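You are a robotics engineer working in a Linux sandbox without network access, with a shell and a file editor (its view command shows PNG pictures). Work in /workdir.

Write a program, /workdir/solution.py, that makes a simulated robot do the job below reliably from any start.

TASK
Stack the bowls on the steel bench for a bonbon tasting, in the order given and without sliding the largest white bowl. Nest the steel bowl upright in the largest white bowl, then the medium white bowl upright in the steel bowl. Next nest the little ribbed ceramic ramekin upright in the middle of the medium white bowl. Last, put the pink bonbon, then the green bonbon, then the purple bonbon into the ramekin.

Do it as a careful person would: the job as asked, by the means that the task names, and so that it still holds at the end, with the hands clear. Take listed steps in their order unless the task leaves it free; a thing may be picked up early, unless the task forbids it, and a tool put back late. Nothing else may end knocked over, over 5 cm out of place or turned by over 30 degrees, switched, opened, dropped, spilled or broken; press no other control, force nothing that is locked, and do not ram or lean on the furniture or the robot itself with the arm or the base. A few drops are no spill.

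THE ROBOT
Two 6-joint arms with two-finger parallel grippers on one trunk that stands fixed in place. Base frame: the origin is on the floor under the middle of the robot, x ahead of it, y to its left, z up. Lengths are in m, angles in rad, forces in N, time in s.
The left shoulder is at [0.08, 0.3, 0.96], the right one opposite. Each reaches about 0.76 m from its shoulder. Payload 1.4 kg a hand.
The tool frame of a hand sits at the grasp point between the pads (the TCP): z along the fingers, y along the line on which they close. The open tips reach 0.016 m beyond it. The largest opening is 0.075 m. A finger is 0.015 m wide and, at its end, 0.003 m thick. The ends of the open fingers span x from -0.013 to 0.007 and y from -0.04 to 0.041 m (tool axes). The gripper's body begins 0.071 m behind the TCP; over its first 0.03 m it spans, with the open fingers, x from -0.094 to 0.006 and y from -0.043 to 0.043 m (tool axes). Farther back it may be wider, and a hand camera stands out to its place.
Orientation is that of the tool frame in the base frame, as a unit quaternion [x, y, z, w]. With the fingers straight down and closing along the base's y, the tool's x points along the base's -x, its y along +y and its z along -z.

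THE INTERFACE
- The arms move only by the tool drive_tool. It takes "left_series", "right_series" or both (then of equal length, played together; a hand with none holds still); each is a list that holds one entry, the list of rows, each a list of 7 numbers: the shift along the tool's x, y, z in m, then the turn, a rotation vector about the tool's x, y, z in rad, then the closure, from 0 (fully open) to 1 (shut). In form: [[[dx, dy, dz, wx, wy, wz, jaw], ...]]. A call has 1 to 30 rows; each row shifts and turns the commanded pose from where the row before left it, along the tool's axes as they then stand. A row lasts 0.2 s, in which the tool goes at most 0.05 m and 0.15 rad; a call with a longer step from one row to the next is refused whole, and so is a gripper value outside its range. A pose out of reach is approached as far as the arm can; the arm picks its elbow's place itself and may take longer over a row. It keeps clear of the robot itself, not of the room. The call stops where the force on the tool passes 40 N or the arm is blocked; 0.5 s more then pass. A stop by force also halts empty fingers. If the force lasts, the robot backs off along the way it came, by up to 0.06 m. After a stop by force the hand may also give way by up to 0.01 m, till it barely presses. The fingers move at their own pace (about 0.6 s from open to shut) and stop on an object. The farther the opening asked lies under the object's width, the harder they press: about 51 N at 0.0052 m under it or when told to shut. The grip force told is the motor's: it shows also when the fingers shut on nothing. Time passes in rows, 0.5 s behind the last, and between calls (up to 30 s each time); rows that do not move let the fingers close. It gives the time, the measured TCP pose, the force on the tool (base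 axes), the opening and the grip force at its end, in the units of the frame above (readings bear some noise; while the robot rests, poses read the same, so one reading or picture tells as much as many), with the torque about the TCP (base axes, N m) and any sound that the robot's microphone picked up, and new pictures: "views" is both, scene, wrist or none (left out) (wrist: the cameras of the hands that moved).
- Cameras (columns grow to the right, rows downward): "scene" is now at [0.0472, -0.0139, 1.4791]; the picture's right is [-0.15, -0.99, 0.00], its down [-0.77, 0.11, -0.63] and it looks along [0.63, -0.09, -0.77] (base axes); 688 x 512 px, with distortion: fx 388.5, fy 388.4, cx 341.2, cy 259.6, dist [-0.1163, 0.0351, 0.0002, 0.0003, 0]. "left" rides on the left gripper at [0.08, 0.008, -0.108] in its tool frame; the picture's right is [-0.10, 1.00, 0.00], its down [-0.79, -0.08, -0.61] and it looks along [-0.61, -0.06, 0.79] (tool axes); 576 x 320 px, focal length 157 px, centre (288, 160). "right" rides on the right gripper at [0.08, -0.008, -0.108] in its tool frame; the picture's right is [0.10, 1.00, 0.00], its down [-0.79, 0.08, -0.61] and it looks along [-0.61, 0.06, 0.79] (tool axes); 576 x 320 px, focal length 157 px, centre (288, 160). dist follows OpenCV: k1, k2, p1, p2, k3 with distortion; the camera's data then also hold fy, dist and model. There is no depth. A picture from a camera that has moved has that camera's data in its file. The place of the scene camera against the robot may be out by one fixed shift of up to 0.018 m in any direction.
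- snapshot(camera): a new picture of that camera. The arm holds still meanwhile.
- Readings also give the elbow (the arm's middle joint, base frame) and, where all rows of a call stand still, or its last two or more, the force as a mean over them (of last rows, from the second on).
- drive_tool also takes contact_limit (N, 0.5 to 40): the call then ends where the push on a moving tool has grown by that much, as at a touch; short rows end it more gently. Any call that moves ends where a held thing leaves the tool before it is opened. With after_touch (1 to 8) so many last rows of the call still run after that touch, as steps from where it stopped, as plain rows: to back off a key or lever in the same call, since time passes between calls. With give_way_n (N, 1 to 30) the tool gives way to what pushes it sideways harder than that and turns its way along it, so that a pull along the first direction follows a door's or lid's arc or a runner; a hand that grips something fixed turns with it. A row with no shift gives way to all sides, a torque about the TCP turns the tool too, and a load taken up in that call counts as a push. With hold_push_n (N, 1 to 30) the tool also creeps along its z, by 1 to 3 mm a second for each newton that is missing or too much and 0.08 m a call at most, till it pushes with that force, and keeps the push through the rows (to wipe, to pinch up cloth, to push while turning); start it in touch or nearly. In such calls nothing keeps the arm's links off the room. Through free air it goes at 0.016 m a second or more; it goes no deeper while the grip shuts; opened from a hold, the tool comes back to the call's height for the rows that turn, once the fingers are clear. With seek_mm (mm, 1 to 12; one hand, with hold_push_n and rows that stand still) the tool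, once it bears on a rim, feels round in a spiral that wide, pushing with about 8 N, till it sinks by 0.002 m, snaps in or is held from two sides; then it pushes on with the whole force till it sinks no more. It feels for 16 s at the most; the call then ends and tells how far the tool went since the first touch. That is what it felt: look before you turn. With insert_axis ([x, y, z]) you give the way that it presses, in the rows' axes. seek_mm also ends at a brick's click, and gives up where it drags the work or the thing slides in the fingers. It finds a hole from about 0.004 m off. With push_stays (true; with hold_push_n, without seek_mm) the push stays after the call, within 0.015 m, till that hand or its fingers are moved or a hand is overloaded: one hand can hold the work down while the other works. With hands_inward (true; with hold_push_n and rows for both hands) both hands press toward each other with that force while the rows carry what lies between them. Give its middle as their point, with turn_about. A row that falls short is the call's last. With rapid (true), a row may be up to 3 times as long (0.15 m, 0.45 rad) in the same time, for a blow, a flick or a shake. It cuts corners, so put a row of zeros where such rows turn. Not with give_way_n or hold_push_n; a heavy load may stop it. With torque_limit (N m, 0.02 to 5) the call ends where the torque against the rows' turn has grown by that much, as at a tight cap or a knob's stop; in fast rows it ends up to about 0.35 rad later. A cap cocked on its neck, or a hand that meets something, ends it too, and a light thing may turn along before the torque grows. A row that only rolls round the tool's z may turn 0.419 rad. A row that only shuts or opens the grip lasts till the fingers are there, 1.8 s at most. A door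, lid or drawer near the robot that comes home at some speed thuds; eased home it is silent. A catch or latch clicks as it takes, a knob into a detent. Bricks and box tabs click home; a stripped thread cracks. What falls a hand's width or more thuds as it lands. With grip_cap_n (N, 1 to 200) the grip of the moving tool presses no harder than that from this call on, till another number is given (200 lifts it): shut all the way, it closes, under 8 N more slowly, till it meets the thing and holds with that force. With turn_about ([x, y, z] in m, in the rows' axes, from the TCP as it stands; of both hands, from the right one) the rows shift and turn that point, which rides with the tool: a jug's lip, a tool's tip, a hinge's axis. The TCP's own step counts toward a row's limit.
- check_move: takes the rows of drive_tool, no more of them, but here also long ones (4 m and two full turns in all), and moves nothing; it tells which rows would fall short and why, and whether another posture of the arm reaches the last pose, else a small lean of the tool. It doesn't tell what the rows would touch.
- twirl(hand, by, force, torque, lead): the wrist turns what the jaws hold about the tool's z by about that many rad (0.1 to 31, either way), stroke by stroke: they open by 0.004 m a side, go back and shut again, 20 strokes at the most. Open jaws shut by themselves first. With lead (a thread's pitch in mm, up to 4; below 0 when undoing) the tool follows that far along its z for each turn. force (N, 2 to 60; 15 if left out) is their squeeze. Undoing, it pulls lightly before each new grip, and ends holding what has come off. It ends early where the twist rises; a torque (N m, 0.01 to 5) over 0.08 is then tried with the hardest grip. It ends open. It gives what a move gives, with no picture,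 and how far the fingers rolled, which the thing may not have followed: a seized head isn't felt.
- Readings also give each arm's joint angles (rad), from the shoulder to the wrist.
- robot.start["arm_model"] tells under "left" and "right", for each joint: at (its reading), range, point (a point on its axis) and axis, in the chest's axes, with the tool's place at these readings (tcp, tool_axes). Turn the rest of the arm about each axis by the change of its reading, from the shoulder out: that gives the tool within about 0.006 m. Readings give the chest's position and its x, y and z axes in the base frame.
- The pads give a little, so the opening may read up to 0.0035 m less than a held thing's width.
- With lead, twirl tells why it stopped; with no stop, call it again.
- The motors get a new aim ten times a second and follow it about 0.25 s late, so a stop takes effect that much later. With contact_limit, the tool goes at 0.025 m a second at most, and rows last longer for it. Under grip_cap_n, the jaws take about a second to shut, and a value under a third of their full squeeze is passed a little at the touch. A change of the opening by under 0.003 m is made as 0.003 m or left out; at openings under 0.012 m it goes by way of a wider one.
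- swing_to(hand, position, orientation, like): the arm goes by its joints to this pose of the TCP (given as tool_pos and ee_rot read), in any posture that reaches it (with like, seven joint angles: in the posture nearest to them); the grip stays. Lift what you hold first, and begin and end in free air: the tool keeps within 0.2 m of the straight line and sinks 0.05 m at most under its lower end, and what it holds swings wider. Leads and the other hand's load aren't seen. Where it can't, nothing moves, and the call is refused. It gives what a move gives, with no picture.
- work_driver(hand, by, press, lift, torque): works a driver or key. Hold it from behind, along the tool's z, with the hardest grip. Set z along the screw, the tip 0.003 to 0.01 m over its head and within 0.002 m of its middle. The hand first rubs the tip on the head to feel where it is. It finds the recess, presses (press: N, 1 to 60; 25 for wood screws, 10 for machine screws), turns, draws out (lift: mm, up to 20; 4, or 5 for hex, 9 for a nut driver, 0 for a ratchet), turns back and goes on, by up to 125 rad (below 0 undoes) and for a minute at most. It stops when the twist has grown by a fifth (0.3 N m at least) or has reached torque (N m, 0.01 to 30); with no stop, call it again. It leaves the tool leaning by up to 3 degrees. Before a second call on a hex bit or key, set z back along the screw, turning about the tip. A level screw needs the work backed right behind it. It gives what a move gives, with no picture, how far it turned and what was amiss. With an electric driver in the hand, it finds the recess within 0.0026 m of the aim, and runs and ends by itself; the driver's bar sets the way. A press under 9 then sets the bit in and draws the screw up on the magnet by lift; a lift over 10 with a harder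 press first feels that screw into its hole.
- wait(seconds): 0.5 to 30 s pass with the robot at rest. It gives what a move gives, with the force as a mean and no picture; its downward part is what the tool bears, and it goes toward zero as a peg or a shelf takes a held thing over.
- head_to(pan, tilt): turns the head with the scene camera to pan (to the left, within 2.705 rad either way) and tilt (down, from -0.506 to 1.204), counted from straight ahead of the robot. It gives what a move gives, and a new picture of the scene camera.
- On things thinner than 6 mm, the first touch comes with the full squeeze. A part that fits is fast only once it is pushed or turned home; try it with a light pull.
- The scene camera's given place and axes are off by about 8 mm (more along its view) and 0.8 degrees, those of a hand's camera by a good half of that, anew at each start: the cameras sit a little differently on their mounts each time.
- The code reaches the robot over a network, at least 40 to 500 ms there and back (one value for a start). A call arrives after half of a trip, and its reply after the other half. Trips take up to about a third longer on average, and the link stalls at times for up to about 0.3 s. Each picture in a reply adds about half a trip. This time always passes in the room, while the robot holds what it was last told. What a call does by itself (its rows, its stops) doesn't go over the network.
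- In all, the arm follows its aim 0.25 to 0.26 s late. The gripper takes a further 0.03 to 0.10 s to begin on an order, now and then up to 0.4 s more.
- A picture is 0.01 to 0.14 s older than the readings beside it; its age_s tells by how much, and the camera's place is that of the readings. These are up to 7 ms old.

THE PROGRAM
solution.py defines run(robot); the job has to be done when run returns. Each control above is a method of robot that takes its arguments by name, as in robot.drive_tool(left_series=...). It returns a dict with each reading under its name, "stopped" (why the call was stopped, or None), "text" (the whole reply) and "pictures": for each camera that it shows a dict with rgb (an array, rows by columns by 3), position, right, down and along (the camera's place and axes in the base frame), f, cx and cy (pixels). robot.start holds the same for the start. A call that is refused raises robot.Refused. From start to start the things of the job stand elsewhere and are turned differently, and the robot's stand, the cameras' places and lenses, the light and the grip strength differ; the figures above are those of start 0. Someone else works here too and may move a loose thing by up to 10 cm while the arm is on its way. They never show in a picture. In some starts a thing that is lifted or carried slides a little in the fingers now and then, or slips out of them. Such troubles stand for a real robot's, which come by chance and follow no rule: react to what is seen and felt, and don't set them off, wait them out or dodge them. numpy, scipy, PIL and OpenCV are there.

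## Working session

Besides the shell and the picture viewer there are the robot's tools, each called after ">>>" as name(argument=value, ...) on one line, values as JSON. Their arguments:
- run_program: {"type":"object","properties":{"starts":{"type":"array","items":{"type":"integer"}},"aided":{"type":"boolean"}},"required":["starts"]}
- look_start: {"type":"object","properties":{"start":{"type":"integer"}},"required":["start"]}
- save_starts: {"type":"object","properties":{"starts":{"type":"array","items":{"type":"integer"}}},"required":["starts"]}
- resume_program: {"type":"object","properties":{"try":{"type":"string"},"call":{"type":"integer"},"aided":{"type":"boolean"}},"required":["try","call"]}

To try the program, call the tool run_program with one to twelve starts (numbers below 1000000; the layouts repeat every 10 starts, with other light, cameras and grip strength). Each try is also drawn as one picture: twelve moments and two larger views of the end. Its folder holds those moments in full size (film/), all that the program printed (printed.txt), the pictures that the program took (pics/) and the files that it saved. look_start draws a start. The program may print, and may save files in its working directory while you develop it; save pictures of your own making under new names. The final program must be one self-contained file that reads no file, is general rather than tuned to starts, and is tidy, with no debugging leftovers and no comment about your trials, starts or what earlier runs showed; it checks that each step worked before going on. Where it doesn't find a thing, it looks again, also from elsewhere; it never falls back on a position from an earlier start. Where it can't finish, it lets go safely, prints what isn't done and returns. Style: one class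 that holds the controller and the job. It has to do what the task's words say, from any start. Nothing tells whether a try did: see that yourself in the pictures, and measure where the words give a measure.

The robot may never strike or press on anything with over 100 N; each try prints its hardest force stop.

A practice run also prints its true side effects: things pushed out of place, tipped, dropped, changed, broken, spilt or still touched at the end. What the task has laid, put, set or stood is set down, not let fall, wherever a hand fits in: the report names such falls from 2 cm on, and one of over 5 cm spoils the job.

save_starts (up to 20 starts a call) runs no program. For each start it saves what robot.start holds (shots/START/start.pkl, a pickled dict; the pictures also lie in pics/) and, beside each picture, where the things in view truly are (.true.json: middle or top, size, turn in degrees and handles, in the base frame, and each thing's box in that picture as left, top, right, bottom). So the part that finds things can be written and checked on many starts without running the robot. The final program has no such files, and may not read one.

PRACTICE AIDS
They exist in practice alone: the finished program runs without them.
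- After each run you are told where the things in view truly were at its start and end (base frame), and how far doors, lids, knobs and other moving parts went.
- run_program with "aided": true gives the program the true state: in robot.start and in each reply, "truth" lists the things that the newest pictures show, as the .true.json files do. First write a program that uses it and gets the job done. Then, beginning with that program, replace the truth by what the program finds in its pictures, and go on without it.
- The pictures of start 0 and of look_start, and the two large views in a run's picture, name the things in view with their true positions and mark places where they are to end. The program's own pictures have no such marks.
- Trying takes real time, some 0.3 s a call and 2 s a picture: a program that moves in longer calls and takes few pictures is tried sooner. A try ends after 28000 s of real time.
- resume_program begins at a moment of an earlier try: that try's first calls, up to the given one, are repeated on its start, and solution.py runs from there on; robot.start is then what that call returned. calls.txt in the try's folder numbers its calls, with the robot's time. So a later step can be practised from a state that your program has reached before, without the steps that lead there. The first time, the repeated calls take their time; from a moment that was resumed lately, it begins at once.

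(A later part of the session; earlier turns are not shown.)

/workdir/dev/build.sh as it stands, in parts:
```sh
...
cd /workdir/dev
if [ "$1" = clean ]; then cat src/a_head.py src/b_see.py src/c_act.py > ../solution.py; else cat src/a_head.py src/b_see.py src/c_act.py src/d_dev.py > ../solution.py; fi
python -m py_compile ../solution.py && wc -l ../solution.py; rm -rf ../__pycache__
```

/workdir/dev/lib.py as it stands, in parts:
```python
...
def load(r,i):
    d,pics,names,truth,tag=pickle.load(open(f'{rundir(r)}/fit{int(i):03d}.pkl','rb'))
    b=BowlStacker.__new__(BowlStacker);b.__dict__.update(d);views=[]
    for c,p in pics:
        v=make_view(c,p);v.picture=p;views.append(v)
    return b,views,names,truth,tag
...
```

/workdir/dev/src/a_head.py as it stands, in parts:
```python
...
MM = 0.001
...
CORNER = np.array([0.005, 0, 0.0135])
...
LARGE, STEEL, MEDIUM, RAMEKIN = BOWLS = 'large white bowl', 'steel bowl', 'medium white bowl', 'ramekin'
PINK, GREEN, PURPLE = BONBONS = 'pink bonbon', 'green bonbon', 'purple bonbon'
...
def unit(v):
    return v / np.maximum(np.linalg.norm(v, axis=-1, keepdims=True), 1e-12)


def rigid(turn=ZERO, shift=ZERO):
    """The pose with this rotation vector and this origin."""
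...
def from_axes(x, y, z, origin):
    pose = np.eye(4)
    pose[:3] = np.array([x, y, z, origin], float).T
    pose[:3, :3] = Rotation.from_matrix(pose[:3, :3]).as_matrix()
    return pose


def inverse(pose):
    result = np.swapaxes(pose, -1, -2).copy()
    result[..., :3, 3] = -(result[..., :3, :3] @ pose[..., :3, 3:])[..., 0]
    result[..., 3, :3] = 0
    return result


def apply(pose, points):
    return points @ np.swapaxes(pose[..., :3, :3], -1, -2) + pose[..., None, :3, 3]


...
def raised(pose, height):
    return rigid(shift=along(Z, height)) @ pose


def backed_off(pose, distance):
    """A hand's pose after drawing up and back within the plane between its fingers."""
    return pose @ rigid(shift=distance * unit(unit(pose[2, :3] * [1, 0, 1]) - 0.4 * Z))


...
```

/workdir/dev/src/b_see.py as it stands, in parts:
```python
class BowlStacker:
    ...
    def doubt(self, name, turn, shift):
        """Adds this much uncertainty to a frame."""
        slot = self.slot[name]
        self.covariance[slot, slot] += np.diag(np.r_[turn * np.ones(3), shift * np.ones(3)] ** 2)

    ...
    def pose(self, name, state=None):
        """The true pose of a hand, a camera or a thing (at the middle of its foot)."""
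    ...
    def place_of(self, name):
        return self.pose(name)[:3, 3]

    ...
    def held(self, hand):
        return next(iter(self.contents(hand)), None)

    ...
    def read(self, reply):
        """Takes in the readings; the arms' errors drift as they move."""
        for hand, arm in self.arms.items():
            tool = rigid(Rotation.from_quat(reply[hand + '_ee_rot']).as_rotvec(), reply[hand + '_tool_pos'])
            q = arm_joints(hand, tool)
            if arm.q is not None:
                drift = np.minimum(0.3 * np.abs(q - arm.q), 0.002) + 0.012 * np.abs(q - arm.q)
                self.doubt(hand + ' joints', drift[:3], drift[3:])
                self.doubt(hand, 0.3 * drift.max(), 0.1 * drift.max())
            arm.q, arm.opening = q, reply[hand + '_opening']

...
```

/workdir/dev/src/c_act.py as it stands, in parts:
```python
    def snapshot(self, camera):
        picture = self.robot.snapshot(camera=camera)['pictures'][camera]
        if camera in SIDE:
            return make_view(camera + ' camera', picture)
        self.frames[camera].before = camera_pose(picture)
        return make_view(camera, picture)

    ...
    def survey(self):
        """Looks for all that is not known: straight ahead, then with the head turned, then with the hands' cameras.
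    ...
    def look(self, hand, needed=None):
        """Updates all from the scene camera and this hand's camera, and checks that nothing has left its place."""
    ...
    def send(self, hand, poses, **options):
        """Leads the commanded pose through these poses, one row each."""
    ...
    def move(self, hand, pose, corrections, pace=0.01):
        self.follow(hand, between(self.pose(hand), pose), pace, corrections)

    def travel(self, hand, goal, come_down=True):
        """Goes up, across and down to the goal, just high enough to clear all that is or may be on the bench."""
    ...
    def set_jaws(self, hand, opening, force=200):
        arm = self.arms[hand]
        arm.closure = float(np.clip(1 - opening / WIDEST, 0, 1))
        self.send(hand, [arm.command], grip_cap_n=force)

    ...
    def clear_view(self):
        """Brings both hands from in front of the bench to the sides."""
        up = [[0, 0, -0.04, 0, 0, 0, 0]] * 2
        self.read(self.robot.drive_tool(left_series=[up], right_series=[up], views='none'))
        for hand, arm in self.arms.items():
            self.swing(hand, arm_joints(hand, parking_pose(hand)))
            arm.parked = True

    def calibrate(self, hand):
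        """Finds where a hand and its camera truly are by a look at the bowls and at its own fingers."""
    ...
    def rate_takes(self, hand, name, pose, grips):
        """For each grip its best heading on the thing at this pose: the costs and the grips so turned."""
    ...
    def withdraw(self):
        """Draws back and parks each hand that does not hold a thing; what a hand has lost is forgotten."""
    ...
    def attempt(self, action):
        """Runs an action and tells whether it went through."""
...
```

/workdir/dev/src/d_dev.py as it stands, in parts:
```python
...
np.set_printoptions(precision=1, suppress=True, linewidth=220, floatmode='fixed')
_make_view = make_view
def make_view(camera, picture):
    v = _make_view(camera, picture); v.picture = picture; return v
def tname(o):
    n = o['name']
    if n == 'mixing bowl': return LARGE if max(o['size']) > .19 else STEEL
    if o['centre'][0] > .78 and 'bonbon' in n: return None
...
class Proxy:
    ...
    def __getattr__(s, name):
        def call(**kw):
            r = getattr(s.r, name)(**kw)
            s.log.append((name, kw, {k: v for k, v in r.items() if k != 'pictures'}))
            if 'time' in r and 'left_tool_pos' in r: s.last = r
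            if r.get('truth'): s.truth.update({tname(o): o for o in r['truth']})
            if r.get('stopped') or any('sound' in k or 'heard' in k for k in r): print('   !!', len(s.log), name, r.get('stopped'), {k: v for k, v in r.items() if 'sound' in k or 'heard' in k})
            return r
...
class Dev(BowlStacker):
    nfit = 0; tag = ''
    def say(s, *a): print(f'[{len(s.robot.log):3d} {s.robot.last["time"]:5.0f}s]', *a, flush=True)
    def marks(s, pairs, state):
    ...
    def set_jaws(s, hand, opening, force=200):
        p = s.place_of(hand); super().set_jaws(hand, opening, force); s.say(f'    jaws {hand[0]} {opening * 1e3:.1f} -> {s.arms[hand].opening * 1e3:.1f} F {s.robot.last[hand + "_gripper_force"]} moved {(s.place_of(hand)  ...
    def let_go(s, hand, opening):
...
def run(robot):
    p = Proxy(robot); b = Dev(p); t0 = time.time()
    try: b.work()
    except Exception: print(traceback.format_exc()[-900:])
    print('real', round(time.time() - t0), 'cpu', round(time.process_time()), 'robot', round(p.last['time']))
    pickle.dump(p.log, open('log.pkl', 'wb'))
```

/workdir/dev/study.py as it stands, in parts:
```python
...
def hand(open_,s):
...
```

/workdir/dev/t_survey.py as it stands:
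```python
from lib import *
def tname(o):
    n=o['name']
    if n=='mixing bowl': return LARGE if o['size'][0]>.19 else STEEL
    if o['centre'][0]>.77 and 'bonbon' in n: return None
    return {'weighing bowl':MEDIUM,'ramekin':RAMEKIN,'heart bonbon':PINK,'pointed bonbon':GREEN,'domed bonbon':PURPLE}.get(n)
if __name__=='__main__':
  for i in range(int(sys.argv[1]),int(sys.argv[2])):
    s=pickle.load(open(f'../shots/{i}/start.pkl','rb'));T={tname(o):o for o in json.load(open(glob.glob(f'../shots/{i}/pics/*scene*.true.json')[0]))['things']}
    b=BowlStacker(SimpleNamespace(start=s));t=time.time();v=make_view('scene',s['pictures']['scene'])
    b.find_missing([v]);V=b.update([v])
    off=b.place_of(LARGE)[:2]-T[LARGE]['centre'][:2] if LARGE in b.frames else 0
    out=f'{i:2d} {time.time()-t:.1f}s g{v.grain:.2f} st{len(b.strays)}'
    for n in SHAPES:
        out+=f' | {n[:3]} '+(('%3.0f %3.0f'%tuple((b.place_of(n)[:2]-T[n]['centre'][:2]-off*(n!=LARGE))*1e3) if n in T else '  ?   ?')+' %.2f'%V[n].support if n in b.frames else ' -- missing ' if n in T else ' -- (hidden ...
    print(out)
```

View /tmp/a.png

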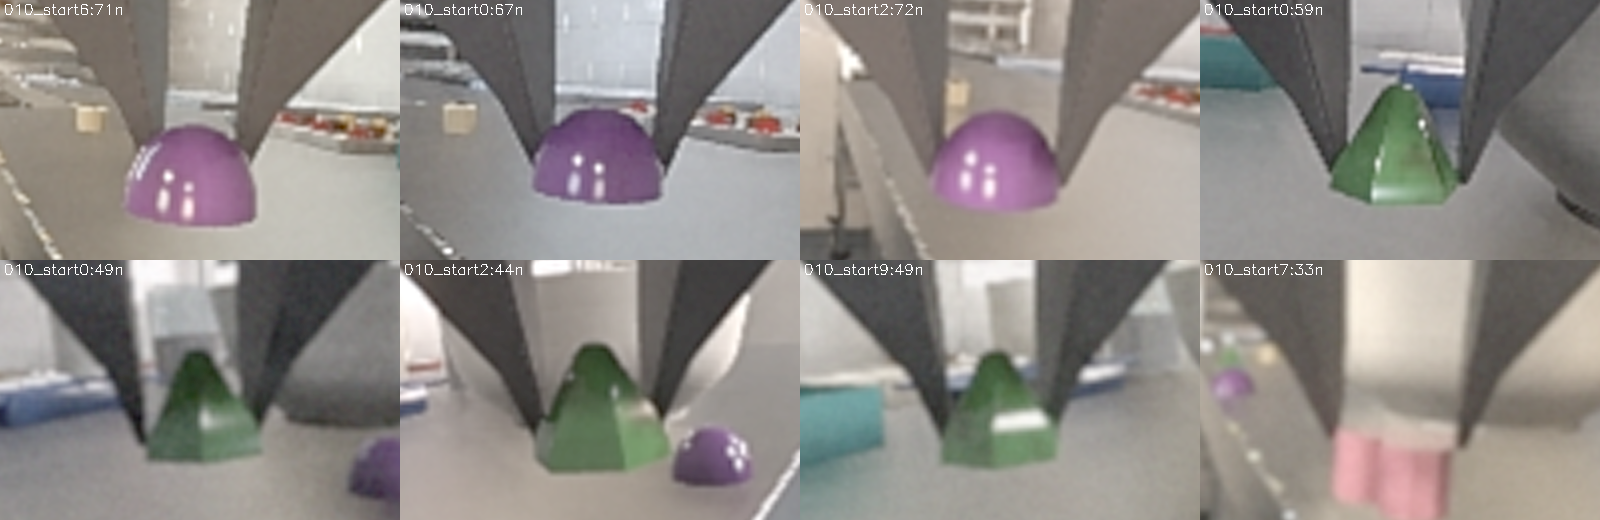

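```bash
cd /workdir/runs; sed -n '/\[ 2[0-9] /,/TAKE left ramekin/p' 010_start5/printed.txt | grep -v -E "release cost|let go|arm stopped" | sed -e 's/ bias.*//' -e 's/; the commanded.*now the measured one//' -e 's/ lean 0//' -e 's/ pin 100\/\?[-0-9]*//' -e 's/ gre 100\/\?[-0-9]*//' -e 's/ pur 100\/\?[-0-9]*//' | cut -c1-190 | grep -v "move . to \[ 250" | sed -n '6,80p'
```

```text
[ 27    48s]   fit7 lar 94/80 ste 79/85 med 93/93 ram 92/-x | ste err [ 0.4  0.4 -0.5] tilt 0/0 rel [  13.0 -269.0   -5.0] lar [ 640.0 -110.0]
[ 28    51s]     move r to [ 573.7 -338.8 1001.1] miss [-1.2  0.3 -0.1] 0.2deg calls 1
[ 30    51s]   fit8 lar 92/84 ste 75/85 med 93/- ram 92/-x | ste err [ 0.1  0.6 -0.5] tilt 0/0 rel [  13.0 -269.0   -5.0] lar [ 640.0 -110.0]
[ 33    56s]     move r to [ 584.1 -337.2  973.1] miss [-0.6 -0.3  0.4] 0.2deg calls 3
[ 35    56s]   fit9 lar 92/91 ste 76/80 med 91/- ram 92/-xx | ste err [ 0.1  0.2 -0.5] tilt 0/0 rel [  13.0 -269.0   -5.0] lar [ 640.0 -110.0]
[ 36    58s]     jaws r 0.0 -> 3.9 F 59.2 moved [ 1.5 -0.2 -1.8]
   !! 37 drive_tool stopped in row 5 (right hand): the held thing left the tool {}
[ 38    61s] GO ON
[ 40    63s]     jaws r 10.0 -> 10.0 F 0.2 moved [ 0.1 -0.4  0.0]
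[ 41    65s]     move r to [ 576.5 -338.8 1055.2] miss [-0.3 -0.0 -3.2] 0.5deg calls 1
[ 44    74s]   fit10 lar 93 med 89 ram 89
[ 44    74s]   fit11 lar 93 ste 80 med 89 ram 89 | ste err [ 0.7  0.7 -0.8] tilt 0/0 rel [  17.0 -279.0   -5.0] lar [ 640.0 -110.0]
[ 44    74s] TAKE right steel bowl pitch 53
[ 45    77s]     jaws r 32.0 -> 32.0 F 0.2 moved [-0.1 -0.2  0.1]
[ 47    85s]     move r to [ 564.6 -349.4 1039.0] miss [-0.1  0.1  2.0] 0.1deg calls 2
[ 49    85s]   fit12 lar 91/81 ste 77/88 med 92/95 ram 86/- | ste err [ 0.4  1.1 -0.7] tilt 0/0 rel [  17.0 -279.0   -5.0] lar [ 640.0 -110.0]
[ 51    89s]     move r to [ 578.1 -347.8 1001.6] miss [-0.4 -0.0 -0.6] 0.2deg calls 2
[ 53    89s]   fit13 lar 92/86 ste 67/87 med 94/- ram 92/-x | ste err [ 0.1  1.0 -0.5] tilt 0/0 rel [  17.0 -279.0   -5.0] lar [ 640.0 -110.0]
[ 54    92s]     move r to [ 588.1 -346.8  973.5] miss [ 0.4 -0.5  0.3] 0.3deg calls 1
[ 56    92s]   fit14 lar 90/76 ste 70/78 med 92/- ram 89/-x | ste err [ 0.3  1.0 -0.5] tilt 0/0 rel [  17.0 -279.0   -5.0] lar [ 640.0 -110.0]
[ 57    94s]     jaws r 0.0 -> 2.6 F 59.2 moved [ 2.4 -0.9 -1.6]
[ 59    97s]     move r to [ 590.9 -348.4 1006.7] miss [ 0.9 -0.5  1.0] 0.4deg calls 2
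[ 61    97s]   fit15 lar 90/90 ste 83/79 med 92/- ram 89/-x | ste err [-0.3  0.7  0.2] tilt 2/1 rel [  19.0 -276.0   29.0] lar [ 640.0 -110.0]
[ 61    97s] LAY right steel bowl large white bowl
[ 62   102s]     move r to [ 562.4 -110.8 1071.9] miss [-1.6  0.5  1.9] 0.3deg calls 1
[ 64   102s]   fit16 lar 91/83 ste 75/79 med 92/77 ram 92/-x | ste err [ 1.3 -0.1  0.0] tilt 1/1 rel [-5.0  8.0 94.0] lar [ 640.0 -110.0]
[ 66   105s]     move r to [ 564.9 -109.1 1073.7] miss [ 1.5 -0.2  0.6] 0.2deg calls 2
[ 67   108s]     move r to [ 564.9 -109.1 1023.1] miss [-1.0  0.5 -0.7] 0.1deg calls 1
[ 69   108s]   fit17 lar 92/81 ste 87/75 med 87/- ram 92/-x | ste err [-1.0 -0.5 -0.2] tilt 0/1 rel [ 3.0  2.0 48.0] lar [ 640.0 -110.0]
[ 70   110s]     move r to [ 564.7 -112.1 1023.2] miss [-0.3  0.7 -0.6] 0.4deg calls 1
[ 71   111s]     move r to [ 564.7 -112.1  997.2] miss [-1.0  0.5  0.9] 0.4deg calls 1
[ 73   111s]   fit18 lar 91/94 ste 91/84 med 93/- ram 92/- | ste err [ 1.1  0.2 -1.0] tilt 0/1 rel [ 2.0 -1.0 22.0] lar [ 640.0 -110.0]
[ 74   114s]     move r to [ 562.9 -111.7  985.1] miss [ 0.7 -0.7  1.1] 0.3deg calls 1
[ 76   116s]     jaws r 9.5 -> 9.0 F 0.1 moved [2.8 1.3 1.8]
[ 77   118s]     move r to [ 543.3 -122.8 1040.7] miss [ 0.8  0.3 -3.0] 0.5deg calls 1
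[ 79   118s]   fit19 lar 96/93 ste 80/81 med 91/89 ram 92/-x | ste err [-2.3  1.1  0.4] tilt 1/0 rel [ 2.0 -6.0  2.0] lar [ 639.0 -111.0]
[ 82   132s]     jaws l 75.0 -> 75.0 F 0.1 moved [0.0 0.0 0.0]
[ 83   139s]     move l to [ 478.2   -1.0 1080.2] miss [ 1.0  3.0 -7.3] 1.2deg lean 4 calls 1
[ 85   139s]   fit20 lar 96/90 ste 82/67 med 100/83 ram -/82 lef -/88 | ste err [-3.0  0.3  0.5] tilt 1/0 rel [ 2.0 -6.0  2.0] lar [ 639.0 -111.0]
[ 85   139s] TAKE left medium white bowl pitch 64
[ 86   142s]     jaws l 32.0 -> 32.1 F 0.0 moved [ 0.0 -0.4 -5.1]
[ 87   145s]     move l to [ 587.6   80.3 1034.7] miss [1.7 1.9 0.7] 0.3deg calls 1
[ 89   145s]   fit21 lar 96/87 ste 88/71 med 92/85 | med err [-0.1 -0.0  0.3] tilt 0/0 rel [ 31.0 221.0  -8.0] lar [ 639.0 -111.0]
[ 90   148s]     move l to [597.9  73.4 996.9] miss [-0.3 -0.9 -0.3] 0.4deg calls 1
[ 92   148s]   fit22 lar 95/69 ste 89/- med 92/83 | med err [0.2 0.1 0.4] tilt 0/0 rel [ 31.0 221.0  -8.0] lar [ 639.0 -111.0]
[ 93   151s]     move l to [606.3  68.1 968.6] miss [ 0.1  1.3 -0.6] 0.2deg calls 1
[ 95   151s]   fit23 lar 95/35x ste 86/- med 88/60x | med err [ 0.1 -0.3  0.4] tilt 0/0 rel [ 31.0 221.0  -8.0] lar [ 639.0 -111.0]
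[ 97   154s]     move l to [606.5  67.6 968.6] miss [-0.2  0.8 -0.4] 0.3deg calls 2
[ 99   154s]   fit24 lar 95/52 ste 88/- med 86/78x | med err [-0.5 -0.4  0.4] tilt 0/0 rel [ 31.0 221.0  -8.0] lar [ 639.0 -111.0]
[100   156s]     move l to [606.3  67.4 968.6] miss [-0.5  0.6 -0.5] 0.2deg calls 1
[102   156s]   fit25 lar 95/57 ste 83/- med 83/71 | med err [-0.7 -0.4  0.4] tilt 0/0 rel [ 31.0 221.0  -8.0] lar [ 639.0 -111.0]
[103   158s]     jaws l 0.0 -> 4.1 F 59.0 moved [ 1.4 -0.6  2.0]
[105   161s]     move l to [ 607.2   67.5 1005.3] miss [1.2 0.1 0.3] 0.2deg calls 2
[107   161s]   fit26 lar 96/76 ste 85/- med 89/79 | med err [-0.6 -0.2  1.6] tilt 3/3 rel [ 31.0 217.0  23.0] lar [ 639.0 -111.0]
[107   161s] LAY left medium white bowl steel bowl
   !! 108 drive_tool stopped in row 5 (left hand): the held thing left the tool {}
[109   165s] GO ON
[111   167s]     jaws l 10.0 -> 10.0 F 0.0 moved [-0.1 -0.2 -0.1]
[112   168s]     move l to [ 595.2   47.9 1143.3] miss [ 1.2  0.5 -3.8] 0.5deg calls 1
[114   175s]   fit27 lar 93 ste 81 ram 92 pur 0x GONE
[114   175s]   fit28 lar 93 ste 79 med 90 ram 92 | med err [ 0.1 -0.3  0.5] tilt 0/0 rel [-64.0 180.0  -8.0] lar [ 639.0 -111.0]
[114   175s] TAKE right medium white bowl pitch 64
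[115   178s]     jaws r 32.0 -> 32.0 F 0.0 moved [0.1 0.0 0.0]
[117   191s]     move r to [ 489.7   53.4 1035.0] miss [-4.3  2.9  0.2] 0.5deg calls 2
[119   191s]   fit29 med 83/85 ram 92/60 | med err [ 0.2 -0.5  0.4] tilt 0/0 rel [-64.0 180.0  -8.0] lar [ 639.0 -111.0]
[121   194s]     move r to [497.8  63.7 997.1] miss [-1.7  0.3  0.7] 0.4deg calls 2
[123   194s]   fit30 lar 100/- ste 77/- med 82/75 ram 97/-x | med err [ 0.5 -0.2  0.5] tilt 0/0 rel [-64.0 180.0  -8.0] lar [ 639.0 -111.0]
[124   197s]     move r to [504.2  71.8 968.9] miss [-1.1 -0.7  0.4] 0.4deg calls 1
[126   197s]   fit31 lar 100/- ste 70/- med 85/81 ram 92/-x | med err [0.3 0.0 0.5] tilt 0/0 rel [-64.0 180.0  -8.0] lar [ 639.0 -111.0]
[127   199s]     jaws r 0.0 -> 3.6 F 59.4 moved [2.6 1.5 2.0]
[128   201s]     move r to [ 505.9   71.8 1005.7] miss [-0.5 -0.2 -1.0] 0.2deg calls 1
[130   201s]   fit32 lar 100/- med 89/82 ram 95/-x | med err [0.1 0.4 0.3] tilt 3/3 rel [-65.0 186.0  23.0] lar [ 639.0 -111.0]
[130   201s] LAY right medium white bowl steel bowl
   !! 131 drive_tool stopped in row 5 (right hand): the held thing left the tool {'heard': 'thud, thud'}
[132   205s] GO ON
```

```bash
cd /workdir/dev; cat > held.py <<'E'
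from t_survey import *
# held.py RUNPREFIX starts: pose of the held thing in the read tool frame over each carry
for s in sys.argv[2:]:
    L=pickle.load(open(f'/workdir/runs/{sys.argv[1]}_start{s}/log.pkl','rb'));last=None;cur=None;out=''
    for i,(n,kw,r) in enumerate(L):
        if 'left_tool_pos' in r: last=r
        if r.get('stopped') and cur: out+=f" STOP@{i+1} z{last[cur[0]+'_tool_pos'][2]:.3f} o{last[cur[0]+'_opening']*1e3:.1f} F{last[cur[0]+'_gripper_force']} t{last['time']-t0:.0f}"
        if n=='drive_tool' and 'grip_cap_n' in kw:
            h='left' if 'left_series' in kw else 'right'
            if cur: print(s,out);cur=None
            if kw[h+'_series'][0][0][6]>.6 and last[h+'_gripper_force']>1.5: cur=[h,None];t0=last['time'];out=f"{h[0]} o{last[h+'_opening']*1e3:.1f}"
        if n=='snapshot' and cur and kw['camera']!='scene':
            h=cur[0];T=rigid(Rotation.from_quat(last[h+'_ee_rot']).as_rotvec(),last[h+'_tool_pos'])
            c=[(np.linalg.norm(np.array(o['centre'])-T[:3,3]),o) for o in r.get('truth',[]) if tname(o) and (tname(o)==cur[1] or cur[1] is None)]
            if not c: continue
            o=min(c,key=lambda x:x[0])[1]
            if cur[1] is None: cur[1]=tname(o);out=cur[1][:3]+' '+out
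            out+=f" | {(apply(inverse(T),np.array([o['centre']]))[0]*1e3).round().astype(int)} {o['tilt']}° o{last[h+'_opening']*1e3:.1f}".replace('[ ','[').replace('  ',' ')
E
python held.py 010 4 5 8 7 | cut -c1-230
```

```text
4 ste r o4.1 | [39 -72 36] 1° o4.1 | [35 -67 43] 3° o3.7 | [37 -68 44] 1° o3.7 | [36 -67 43] 1° o3.7
4 med l o4.1 | [40 -64 19] 4° o3.7 | [43 -67 23] 7° o2.2 | [45 -68 22] 5° o2.2 | [45 -67 22] 3° o2.2
4 ram l o6.3 | [17 41 6] 1° o6.3 | [15 37 10] 0° o6.3 | [14 34 11] 1° o6.3 | [14 35 10] 1° o6.3
4 ram r o6.7 | [17 -36 11] 1° o6.7 | [17 -36  9] 9° o6.7 | [16 -36 10] 11° o6.7 | [16 -36  9] 4° o6.7
4 r o40.3
4 r o40.7
4 r o42.9
4 r o41.4
4 r o39.6
4 pin r o33.7 | [0 -2 5] 1° o28.1 | [-2 -1 6] 8° o28.1 | [-3 2 7] 6° o28.1 | [-1 -1 5] 4° o28.1
4 gre r o27.8 | [0 4 2] 1° o27.8 STOP@423 z1.013 o11.1 F0.0 t6
4 gre r o25.2 | [1 4 2] 104° o25.2 | [2 4 -2] 103° o25.2 | [2 1 -1] 101° o25.2 | [2 0 -1] 101° o25.2
4 pur r o27.4 | [0 4 2] 0° o27.4 STOP@491 z1.005 o15.2 F0.0 t5
5 r o3.9 STOP@37 z1.002 o0.0 F45.1 t2
5 ste r o2.6 | [28 -76 23] 1° o2.6 | [24 -70 29] 1° o2.6 | [22 -71 29] 1° o2.6 | [21 -70 29] 1° o2.6
5 med l o4.1 | [54 64 28] 3° o4.1 STOP@108 z1.109 o0.0 F44.8 t6
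5 med r o3.6 | [26 -59 21] 3° o3.4 STOP@131 z1.081 o0.0 F44.9 t5
5 ram l o6.5 | [28 41 24] 1° o6.5 | [34 43 22] 9° o6.3 | [32 41 23] 7° o6.3 | [32 42 23] 4° o6.3
5 ste r o6.8 | [41 68 44] 8° o6.0 | [50 61 51] 9° o6.5 | [55 35 62] 20° o6.5 | [59 39 64] 10° o6.3 | [59 45 60] 8° o5.8 | [65 46 57] 3° o5.1 | [64 44 57] 2° o5.1 STOP@277 z1.147 o0.0 F45.6 t93
8 ste r o4.2 | [34 -72 26] 1° o4.2 STOP@28 z1.080 o0.0 F42.7 t9
8 med l o3.2 | [54 66 27] 4° o3.0 | [63 67 26] 2° o2.2 | [62 64 27] 0° o2.2 | [61 64 28] 1° o2.2
8 ram l o5.6 | [26 42 23] 1° o5.6 | [27 46 22] 3° o5.4 | [28 47 21] 2° o5.2 | [28 46 22] 2° o5.2
8 ram r o7.0 | [10 -32  8] 1° o7.0 | [11 -33  9] 1° o6.8 | [ 9 -33  9] 4° o6.8 | [ 8 -34  8] 5° o6.8
8 pin r o35.6 | [-1 3 13] 0° o28.4 | [-8 7 7] 12° o28.4 | [-7 6 8] 11° o28.4 STOP@202 z0.954 o11.6 F0.0 t28 STOP@203 z0.954 o0.0 F0.0 t29
8 gre l o24.4 | [7 0 7] 0° o24.4 STOP@228 z0.956 o0.0 F23.6 t9
7 ste r o2.4 | [59 -62 34] 1° o2.4 | [62 -61 35] 5° o2.4 | [63 -63 35] 0° o2.4 | [62 -61 35] 0° o2.4
7 med l o2.4 | [44 55 19] 4° o2.4 | [42 51 20] 5° o2.4 | [42 52 20] 2° o2.4 | [43 51 20] 1° o2.4
7 ram l o7.3 | [14 -39  7] 2° o7.3 | [15 -46  4] 11° o7.3 | [16 -45  2] 8° o7.3 | [16 -49  5] 8° o7.3
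7 pin r o36.7 | [13 -1 18] 1° o26.6
7 gre l o24.5 | [4 0 -5] 1° o24.5 | [2 -6 -2] 0° o24.5 | [2 -7 -1] 0° o24.5 | [1 -7 -1] 0° o24.5
7 gre r o26.2 | [10 -4 6] 1° o26.2 | [10 -2 8] 18° o26.2 | [11 -4 8] 17° o26.2 | [8 -4 9] 16° o26.2
7 r o15.0 STOP@305 z0.943 o0.0 F21.4 t2
```

```bash
cd /workdir/dev; python - <<'E'
import pickle
for s in (0,2,3,4,6,7):
    L=pickle.load(open(f'/workdir/runs/010_start{s}/log.pkl','rb'));t=0
    for i,(n,kw,r) in enumerate(L):
        if kw.get('grip_cap_n')==4:
            h='left' if 'left_series' in kw else 'right'
            nx=[x for x in L[i+1:i+3] if 'time' in x[2]]
            print(s,i+1,f"dt{r['time']-t:.1f} o{r[h+'_opening']*1e3:.1f} F{r[h+'_gripper_force']} ->",[(round(x[2]['time']-r['time'],1),round(x[2][h+'_opening']*1e3,1),x[2][h+'_gripper_force']) for x in nx], r[h+'_ft_force'])
        t=r.get('time',t)
E
```

```text
0 167 dt7.9 o42.2 F3.2 -> [(2.0, 27.9, 5.5), (3.4, 52.4, 0.0)] [-3.6, -2.9, 6.7]
0 200 dt6.0 o27.0 F5.6 -> [(2.0, 26.7, 5.1), (3.9, 26.7, 5.1)] [0.7, -2.3, 6.1]
0 249 dt5.1 o23.6 F5.0 -> [(2.0, 23.6, 4.1), (3.6, 23.6, 4.7)] [-1.7, 1.9, 4.4]
0 303 dt4.7 o27.3 F3.9 -> [(2.0, 27.0, 3.3), (3.6, 27.0, 3.4)] [-2.1, 2.1, 3.6]
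0 346 dt5.0 o24.2 F4.2 -> [(2.0, 24.2, 4.4), (3.3, 24.2, 4.6)] [-2.3, -2.0, 1.0]
2 150 dt3.9 o26.7 F3.8 -> [(1.8, 26.7, 3.7), (3.0, 26.7, 3.7)] [-2.4, -0.8, 1.8]
2 194 dt7.0 o43.9 F2.5 -> [(1.7, 27.6, 0.3), (2.9, 53.7, 0.1)] [-3.0, 0.9, 1.7]
2 216 dt4.5 o21.8 F5.2 -> [(1.8, 21.8, 4.5), (3.0, 21.8, 5.2)] [0.9, 1.0, 0.7]
2 261 dt4.9 o0.0 F15.2 -> [(1.2, 0.0, 15.3), (2.3, 10.0, 0.2)] [3.0, 0.6, 3.6]
2 280 dt7.4 o40.7 F4.0 -> [(2.4, 20.8, 10.7), (3.6, 50.7, 0.2)] [-0.2, -0.6, 2.1]
2 301 dt7.1 o18.7 F3.6 -> [(1.8, 0.1, 0.1), (2.8, 0.1, 0.1)] [5.3, 3.7, 0.7]
2 331 dt5.2 o0.0 F23.0 -> [(1.2, 0.0, 22.5), (2.4, 10.0, 0.1)] [1.1, 0.2, 0.3]
2 354 dt3.7 o26.3 F3.7 -> [(1.8, 26.3, 3.2), (2.9, 26.3, 3.8)] [-0.3, -0.3, 1.1]
3 149 dt3.1 o27.6 F6.9 -> [(1.6, 27.6, 7.0), (2.7, 27.6, 6.2)] [0.6, 0.0, 0.9]
3 193 dt3.3 o26.4 F4.9 -> [(1.6, 26.4, 4.0), (2.6, 26.4, 4.4)] [-1.2, 1.0, 0.3]
3 237 dt7.4 o21.6 F0.1 -> [(1.6, 0.0, 0.1), (2.6, 0.0, 0.1)] [8.9, 7.7, 2.4]
3 258 dt6.6 o24.3 F2.7 -> [(1.8, 0.0, 14.4), (2.8, 0.0, 13.7)] [2.0, 0.5, 3.4]
3 280 dt4.8 o0.0 F42.0 -> [(1.0, 0.0, 41.3), (2.0, 9.9, 0.1)] [-3.9, -2.9, -0.8]
3 301 dt3.8 o14.7 F3.0 -> [(1.7, 0.0, 30.0), (2.5, 0.0, 30.0)] [3.0, 1.2, 0.8]
3 324 dt4.6 o0.0 F25.1 -> [(1.1, 0.0, 24.9), (2.1, 9.9, 0.1)] [-1.8, -1.3, 0.7]
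4 195 dt6.2 o40.3 F3.5 -> [(1.5, 28.1, 5.6), (2.4, 50.0, 0.2)] [-3.6, -1.7, 7.7]
4 229 dt6.1 o40.7 F3.0 -> [(1.5, 28.1, 4.3), (2.4, 51.1, 0.1)] [-3.4, -3.3, 10.3]
4 263 dt6.1 o42.9 F3.3 -> [(1.6, 27.8, 7.1), (2.5, 52.5, 0.0)] [-6.1, -4.3, 10.3]
4 296 dt6.1 o41.4 F3.2 -> [(1.5, 27.8, 7.6), (2.4, 51.4, 0.0)] [-6.6, -3.5, 13.1]
4 330 dt6.2 o39.6 F2.6 -> [(1.5, 27.8, 6.6), (2.4, 49.6, 0.4)] [-0.6, -2.8, 6.9]
4 364 dt6.6 o33.7 F3.3 -> [(1.6, 28.1, 4.8), (2.9, 28.1, 5.0)] [-1.5, -3.4, 8.6]
4 418 dt2.9 o27.8 F3.4 -> [(1.6, 27.8, 2.7), (2.9, 27.8, 3.2)] [-2.8, -1.8, 2.3]
4 443 dt3.2 o25.2 F6.9 -> [(1.5, 25.2, 7.3), (2.5, 25.2, 7.1)] [-0.9, -1.0, 2.0]
4 486 dt2.8 o27.4 F7.0 -> [(1.5, 27.4, 6.5), (2.7, 27.4, 6.4)] [-5.3, -2.4, 0.4]
6 170 dt3.5 o27.2 F5.7 -> [(1.6, 27.2, 5.5), (2.9, 27.2, 5.4)] [2.9, -0.2, 4.0]
6 213 dt6.6 o41.8 F3.1 -> [(2.2, 22.6, 3.2), (3.2, 51.6, 0.1)] [-1.1, 0.5, 3.2]
6 246 dt7.2 o20.0 F2.7 -> [(1.6, 20.4, 4.3), (3.0, 20.4, 4.6)] [-4.8, 2.9, 2.6]
6 293 dt3.8 o14.4 F11.5 -> [(1.1, 0.0, 31.9), (1.9, 0.0, 29.2)] [5.9, 4.8, 1.8]
6 314 dt3.4 o18.2 F1.8 -> [(1.7, 0.0, 22.7), (2.5, 0.0, 22.9)] [-5.7, -4.5, -0.2]
6 336 dt3.9 o18.4 F2.0 -> [(1.2, 0.8, 0.0), (2.1, 0.0, 0.0)] [1.8, 0.4, 0.1]
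6 359 dt3.2 o18.0 F2.2 -> [(1.6, 17.0, 4.3), (2.6, 17.0, 4.5)] [-5.7, -3.5, 0.6]
7 169 dt6.5 o36.7 F2.4 -> [(1.6, 26.6, 2.2), (3.1, 26.6, 2.9)] [-5.2, -2.3, 8.7]
7 215 dt3.3 o24.5 F6.3 -> [(1.6, 24.5, 6.1), (2.7, 24.5, 5.9)] [-0.6, 0.1, 1.0]
7 257 dt3.3 o26.2 F4.3 -> [(1.6, 26.2, 3.8), (2.7, 26.2, 3.8)] [1.9, 0.9, 1.9]
7 304 dt3.8 o15.0 F2.7 -> [(2.0, 0.0, 21.4), (2.8, 0.0, 21.1)] [-0.3, 0.2, 1.5]
7 328 dt4.2 o0.3 F0.2 -> [(1.0, 0.3, 0.0), (2.1, 10.1, 0.1)] [1.4, 0.1, 1.5]
```

```bash
cd /workdir/dev; python - <<'E'
p='src/d_dev.py';s=open(p).read()
s=s.replace("""    def say(s, *a): print(f'[{len(s.robot.log):3d} {s.robot.last["time"]:5.0f}s]', *a, flush=True)""","""    def say(s, *a): note(f'[{len(s.robot.log):3d} {s.robot.last["time"]:5.0f}s]', *a)""")
s=s.replace("_make_view = make_view\n","""_make_view = make_view
_print = print
def note(*a):
    with open('dev.txt', 'a') as f: _print(*a, file=f)
print = note
""")
s=s.replace("    except Exception: print(traceback.format_exc()[-900:])","    except Exception: print(traceback.format_exc()); _print(traceback.format_exc()[-400:])")
open(p,'w').write(s)
E
cat > src/x_exp.py <<'E'

class Exp(Dev):
    def grip_at(s, hand, name, pitch):
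        for p in np.radians(np.arange(pitch, 66, 3)):
            cos, sin = np.cos(p), np.sin(p)
            x, z = -sin * Z - cos * Y, -cos * Z + sin * Y
            g = from_axes(x, np.cross(z, x), z, 3 * MM * Z) @ rigid(shift=-CORNER)
            c, g = s.rate_takes(hand, name, s.pose(name), g[None])
            if c[0] < 1.6 or np.isfinite(c[0]) and p > 0.9: return raised(g[0], -3 * MM), np.degrees(p)
        raise RuntimeError('no grip')
    def trial(s, hand, name, pitch, e, h0, cap, to):
        arm = s.arms[hand]; s.tag = name
        g0, pitch = s.grip_at(hand, name, pitch)
        ahead = unit(g0[:3, 2] * [1, 1, 0]); g = rigid(shift=e * MM * ahead + h0 * MM * Z) @ g0
        s.set_jaws(hand, 0.046)
        s.travel(hand, backed_off(s.pose(name) @ g, 0.07)); s.look(hand, name)
        s.move(hand, backed_off(s.pose(name) @ g, 0.03), 1, 0.015); s.look(hand, name)
        s.move(hand, raised(s.pose(name) @ g, (8 - h0) * MM), 2); s.look(hand, name)
        b = arm.bias.copy(); s.move(hand, s.pose(name) @ g, 0); arm.bias = b
        s.look(hand, name); f = s.nfit - 1
        def rel():
            c = apply(s.pose(hand), CORNER[None])[0] - s.place_of(name)
            return np.array([c @ ahead, c @ np.cross(Z, ahead), c[2]]) * 1e3
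        r0 = rel(); t0 = s.robot.truth[name]
        s.set_jaws(hand, to * MM, cap); r1 = rel(); o1, F1 = arm.opening * 1e3, s.robot.last[hand + '_gripper_force']
        s.send(hand, [arm.command] * 5); o2, F2 = arm.opening * 1e3, s.robot.last[hand + '_gripper_force']
        here = s.pose(hand); lost = False
        try: s.move(hand, raised(here, 0.015), 0)
        except RuntimeError: lost = True
        s.snapshot(hand); t1 = s.robot.truth[name]
        o3, F3 = arm.opening * 1e3, s.robot.last[hand + '_gripper_force']
        note(f'TRIAL {name[:3]} {hand[0]} f{f} pitch {pitch:.0f} e {e} h0 {h0} cap {cap} rel {r0[0]:.1f} {r0[1]:.1f} {r0[2]:.1f} d {r1[0]-r0[0]:.1f} {r1[2]-r0[2]:.1f} o {o1:.1f} {o2:.1f} {o3:.1f} F {F1} {F2} {F3} up {(t1["centre"][2]-t0["centre"][2])*1e3:.0f} mv {(np.array(t1["centre"])-t0["centre"])@ahead*1e3:.0f} yaw {(t0["yaw"]-np.degrees(np.arctan2(ahead[1],ahead[0])))%360:.0f} tilt {t0["tilt"]} {t1["tilt"]} lost {int(lost)}')
        b = arm.bias.copy(); s.move(hand, here, 0); arm.bias = b
        s.set_jaws(hand, 0.046)
        s.move(hand, backed_off(s.pose(hand), 0.05), 0, 0.02)
        s.doubt(name, 0, np.array([0.006, 0.006, 0]))
    def work(s):
        s.clear_view(); s.survey()
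        T = s.robot.truth; k = [(.594,-.348),(.711,-.399),(.687,-.357),(.675,-.392),(.625,-.5),(.582,-.401),(.677,-.273),(.707,-.208),(.722,-.327),(.648,-.429)]
        k = int(np.argmin(np.linalg.norm(np.array(k) - T[STEEL]['centre'][:2], axis=1))); rnd = np.random.default_rng(k)
        s.calibrate('left')
        for i in range(13):
            name = PURPLE if i < 10 else GREEN
            try:
                if name not in s.frames: s.withdraw(); s.survey()
                if name not in s.frames or s.place_of(name)[0] < 0.505: continue
                s.trial('left', name, [16, 48, 32][(i + k) % 3], [-8, -4, 0, 4][rnd.integers(4)], [-4, 2][rnd.integers(2)], [5, 9][rnd.integers(2)], 19)
            except (RuntimeError, s.robot.Refused) as e:
                note('ERR', e); s.attempt(lambda: s.move('left', backed_off(s.pose('left'), 0.05), 0))
        s.calibrate('right')
        s.trial('right', PINK, 32, 0, 2, [10, 13, 16, 19, 22, 26, 30, 36, 44, 200][k], 0)
        s.withdraw()
Dev = Exp
E
cat src/a_head.py src/b_see.py src/c_act.py src/d_dev.py src/x_exp.py > ../solution.py; python -m py_compile ../solution.py
```

```text
(no output)
```

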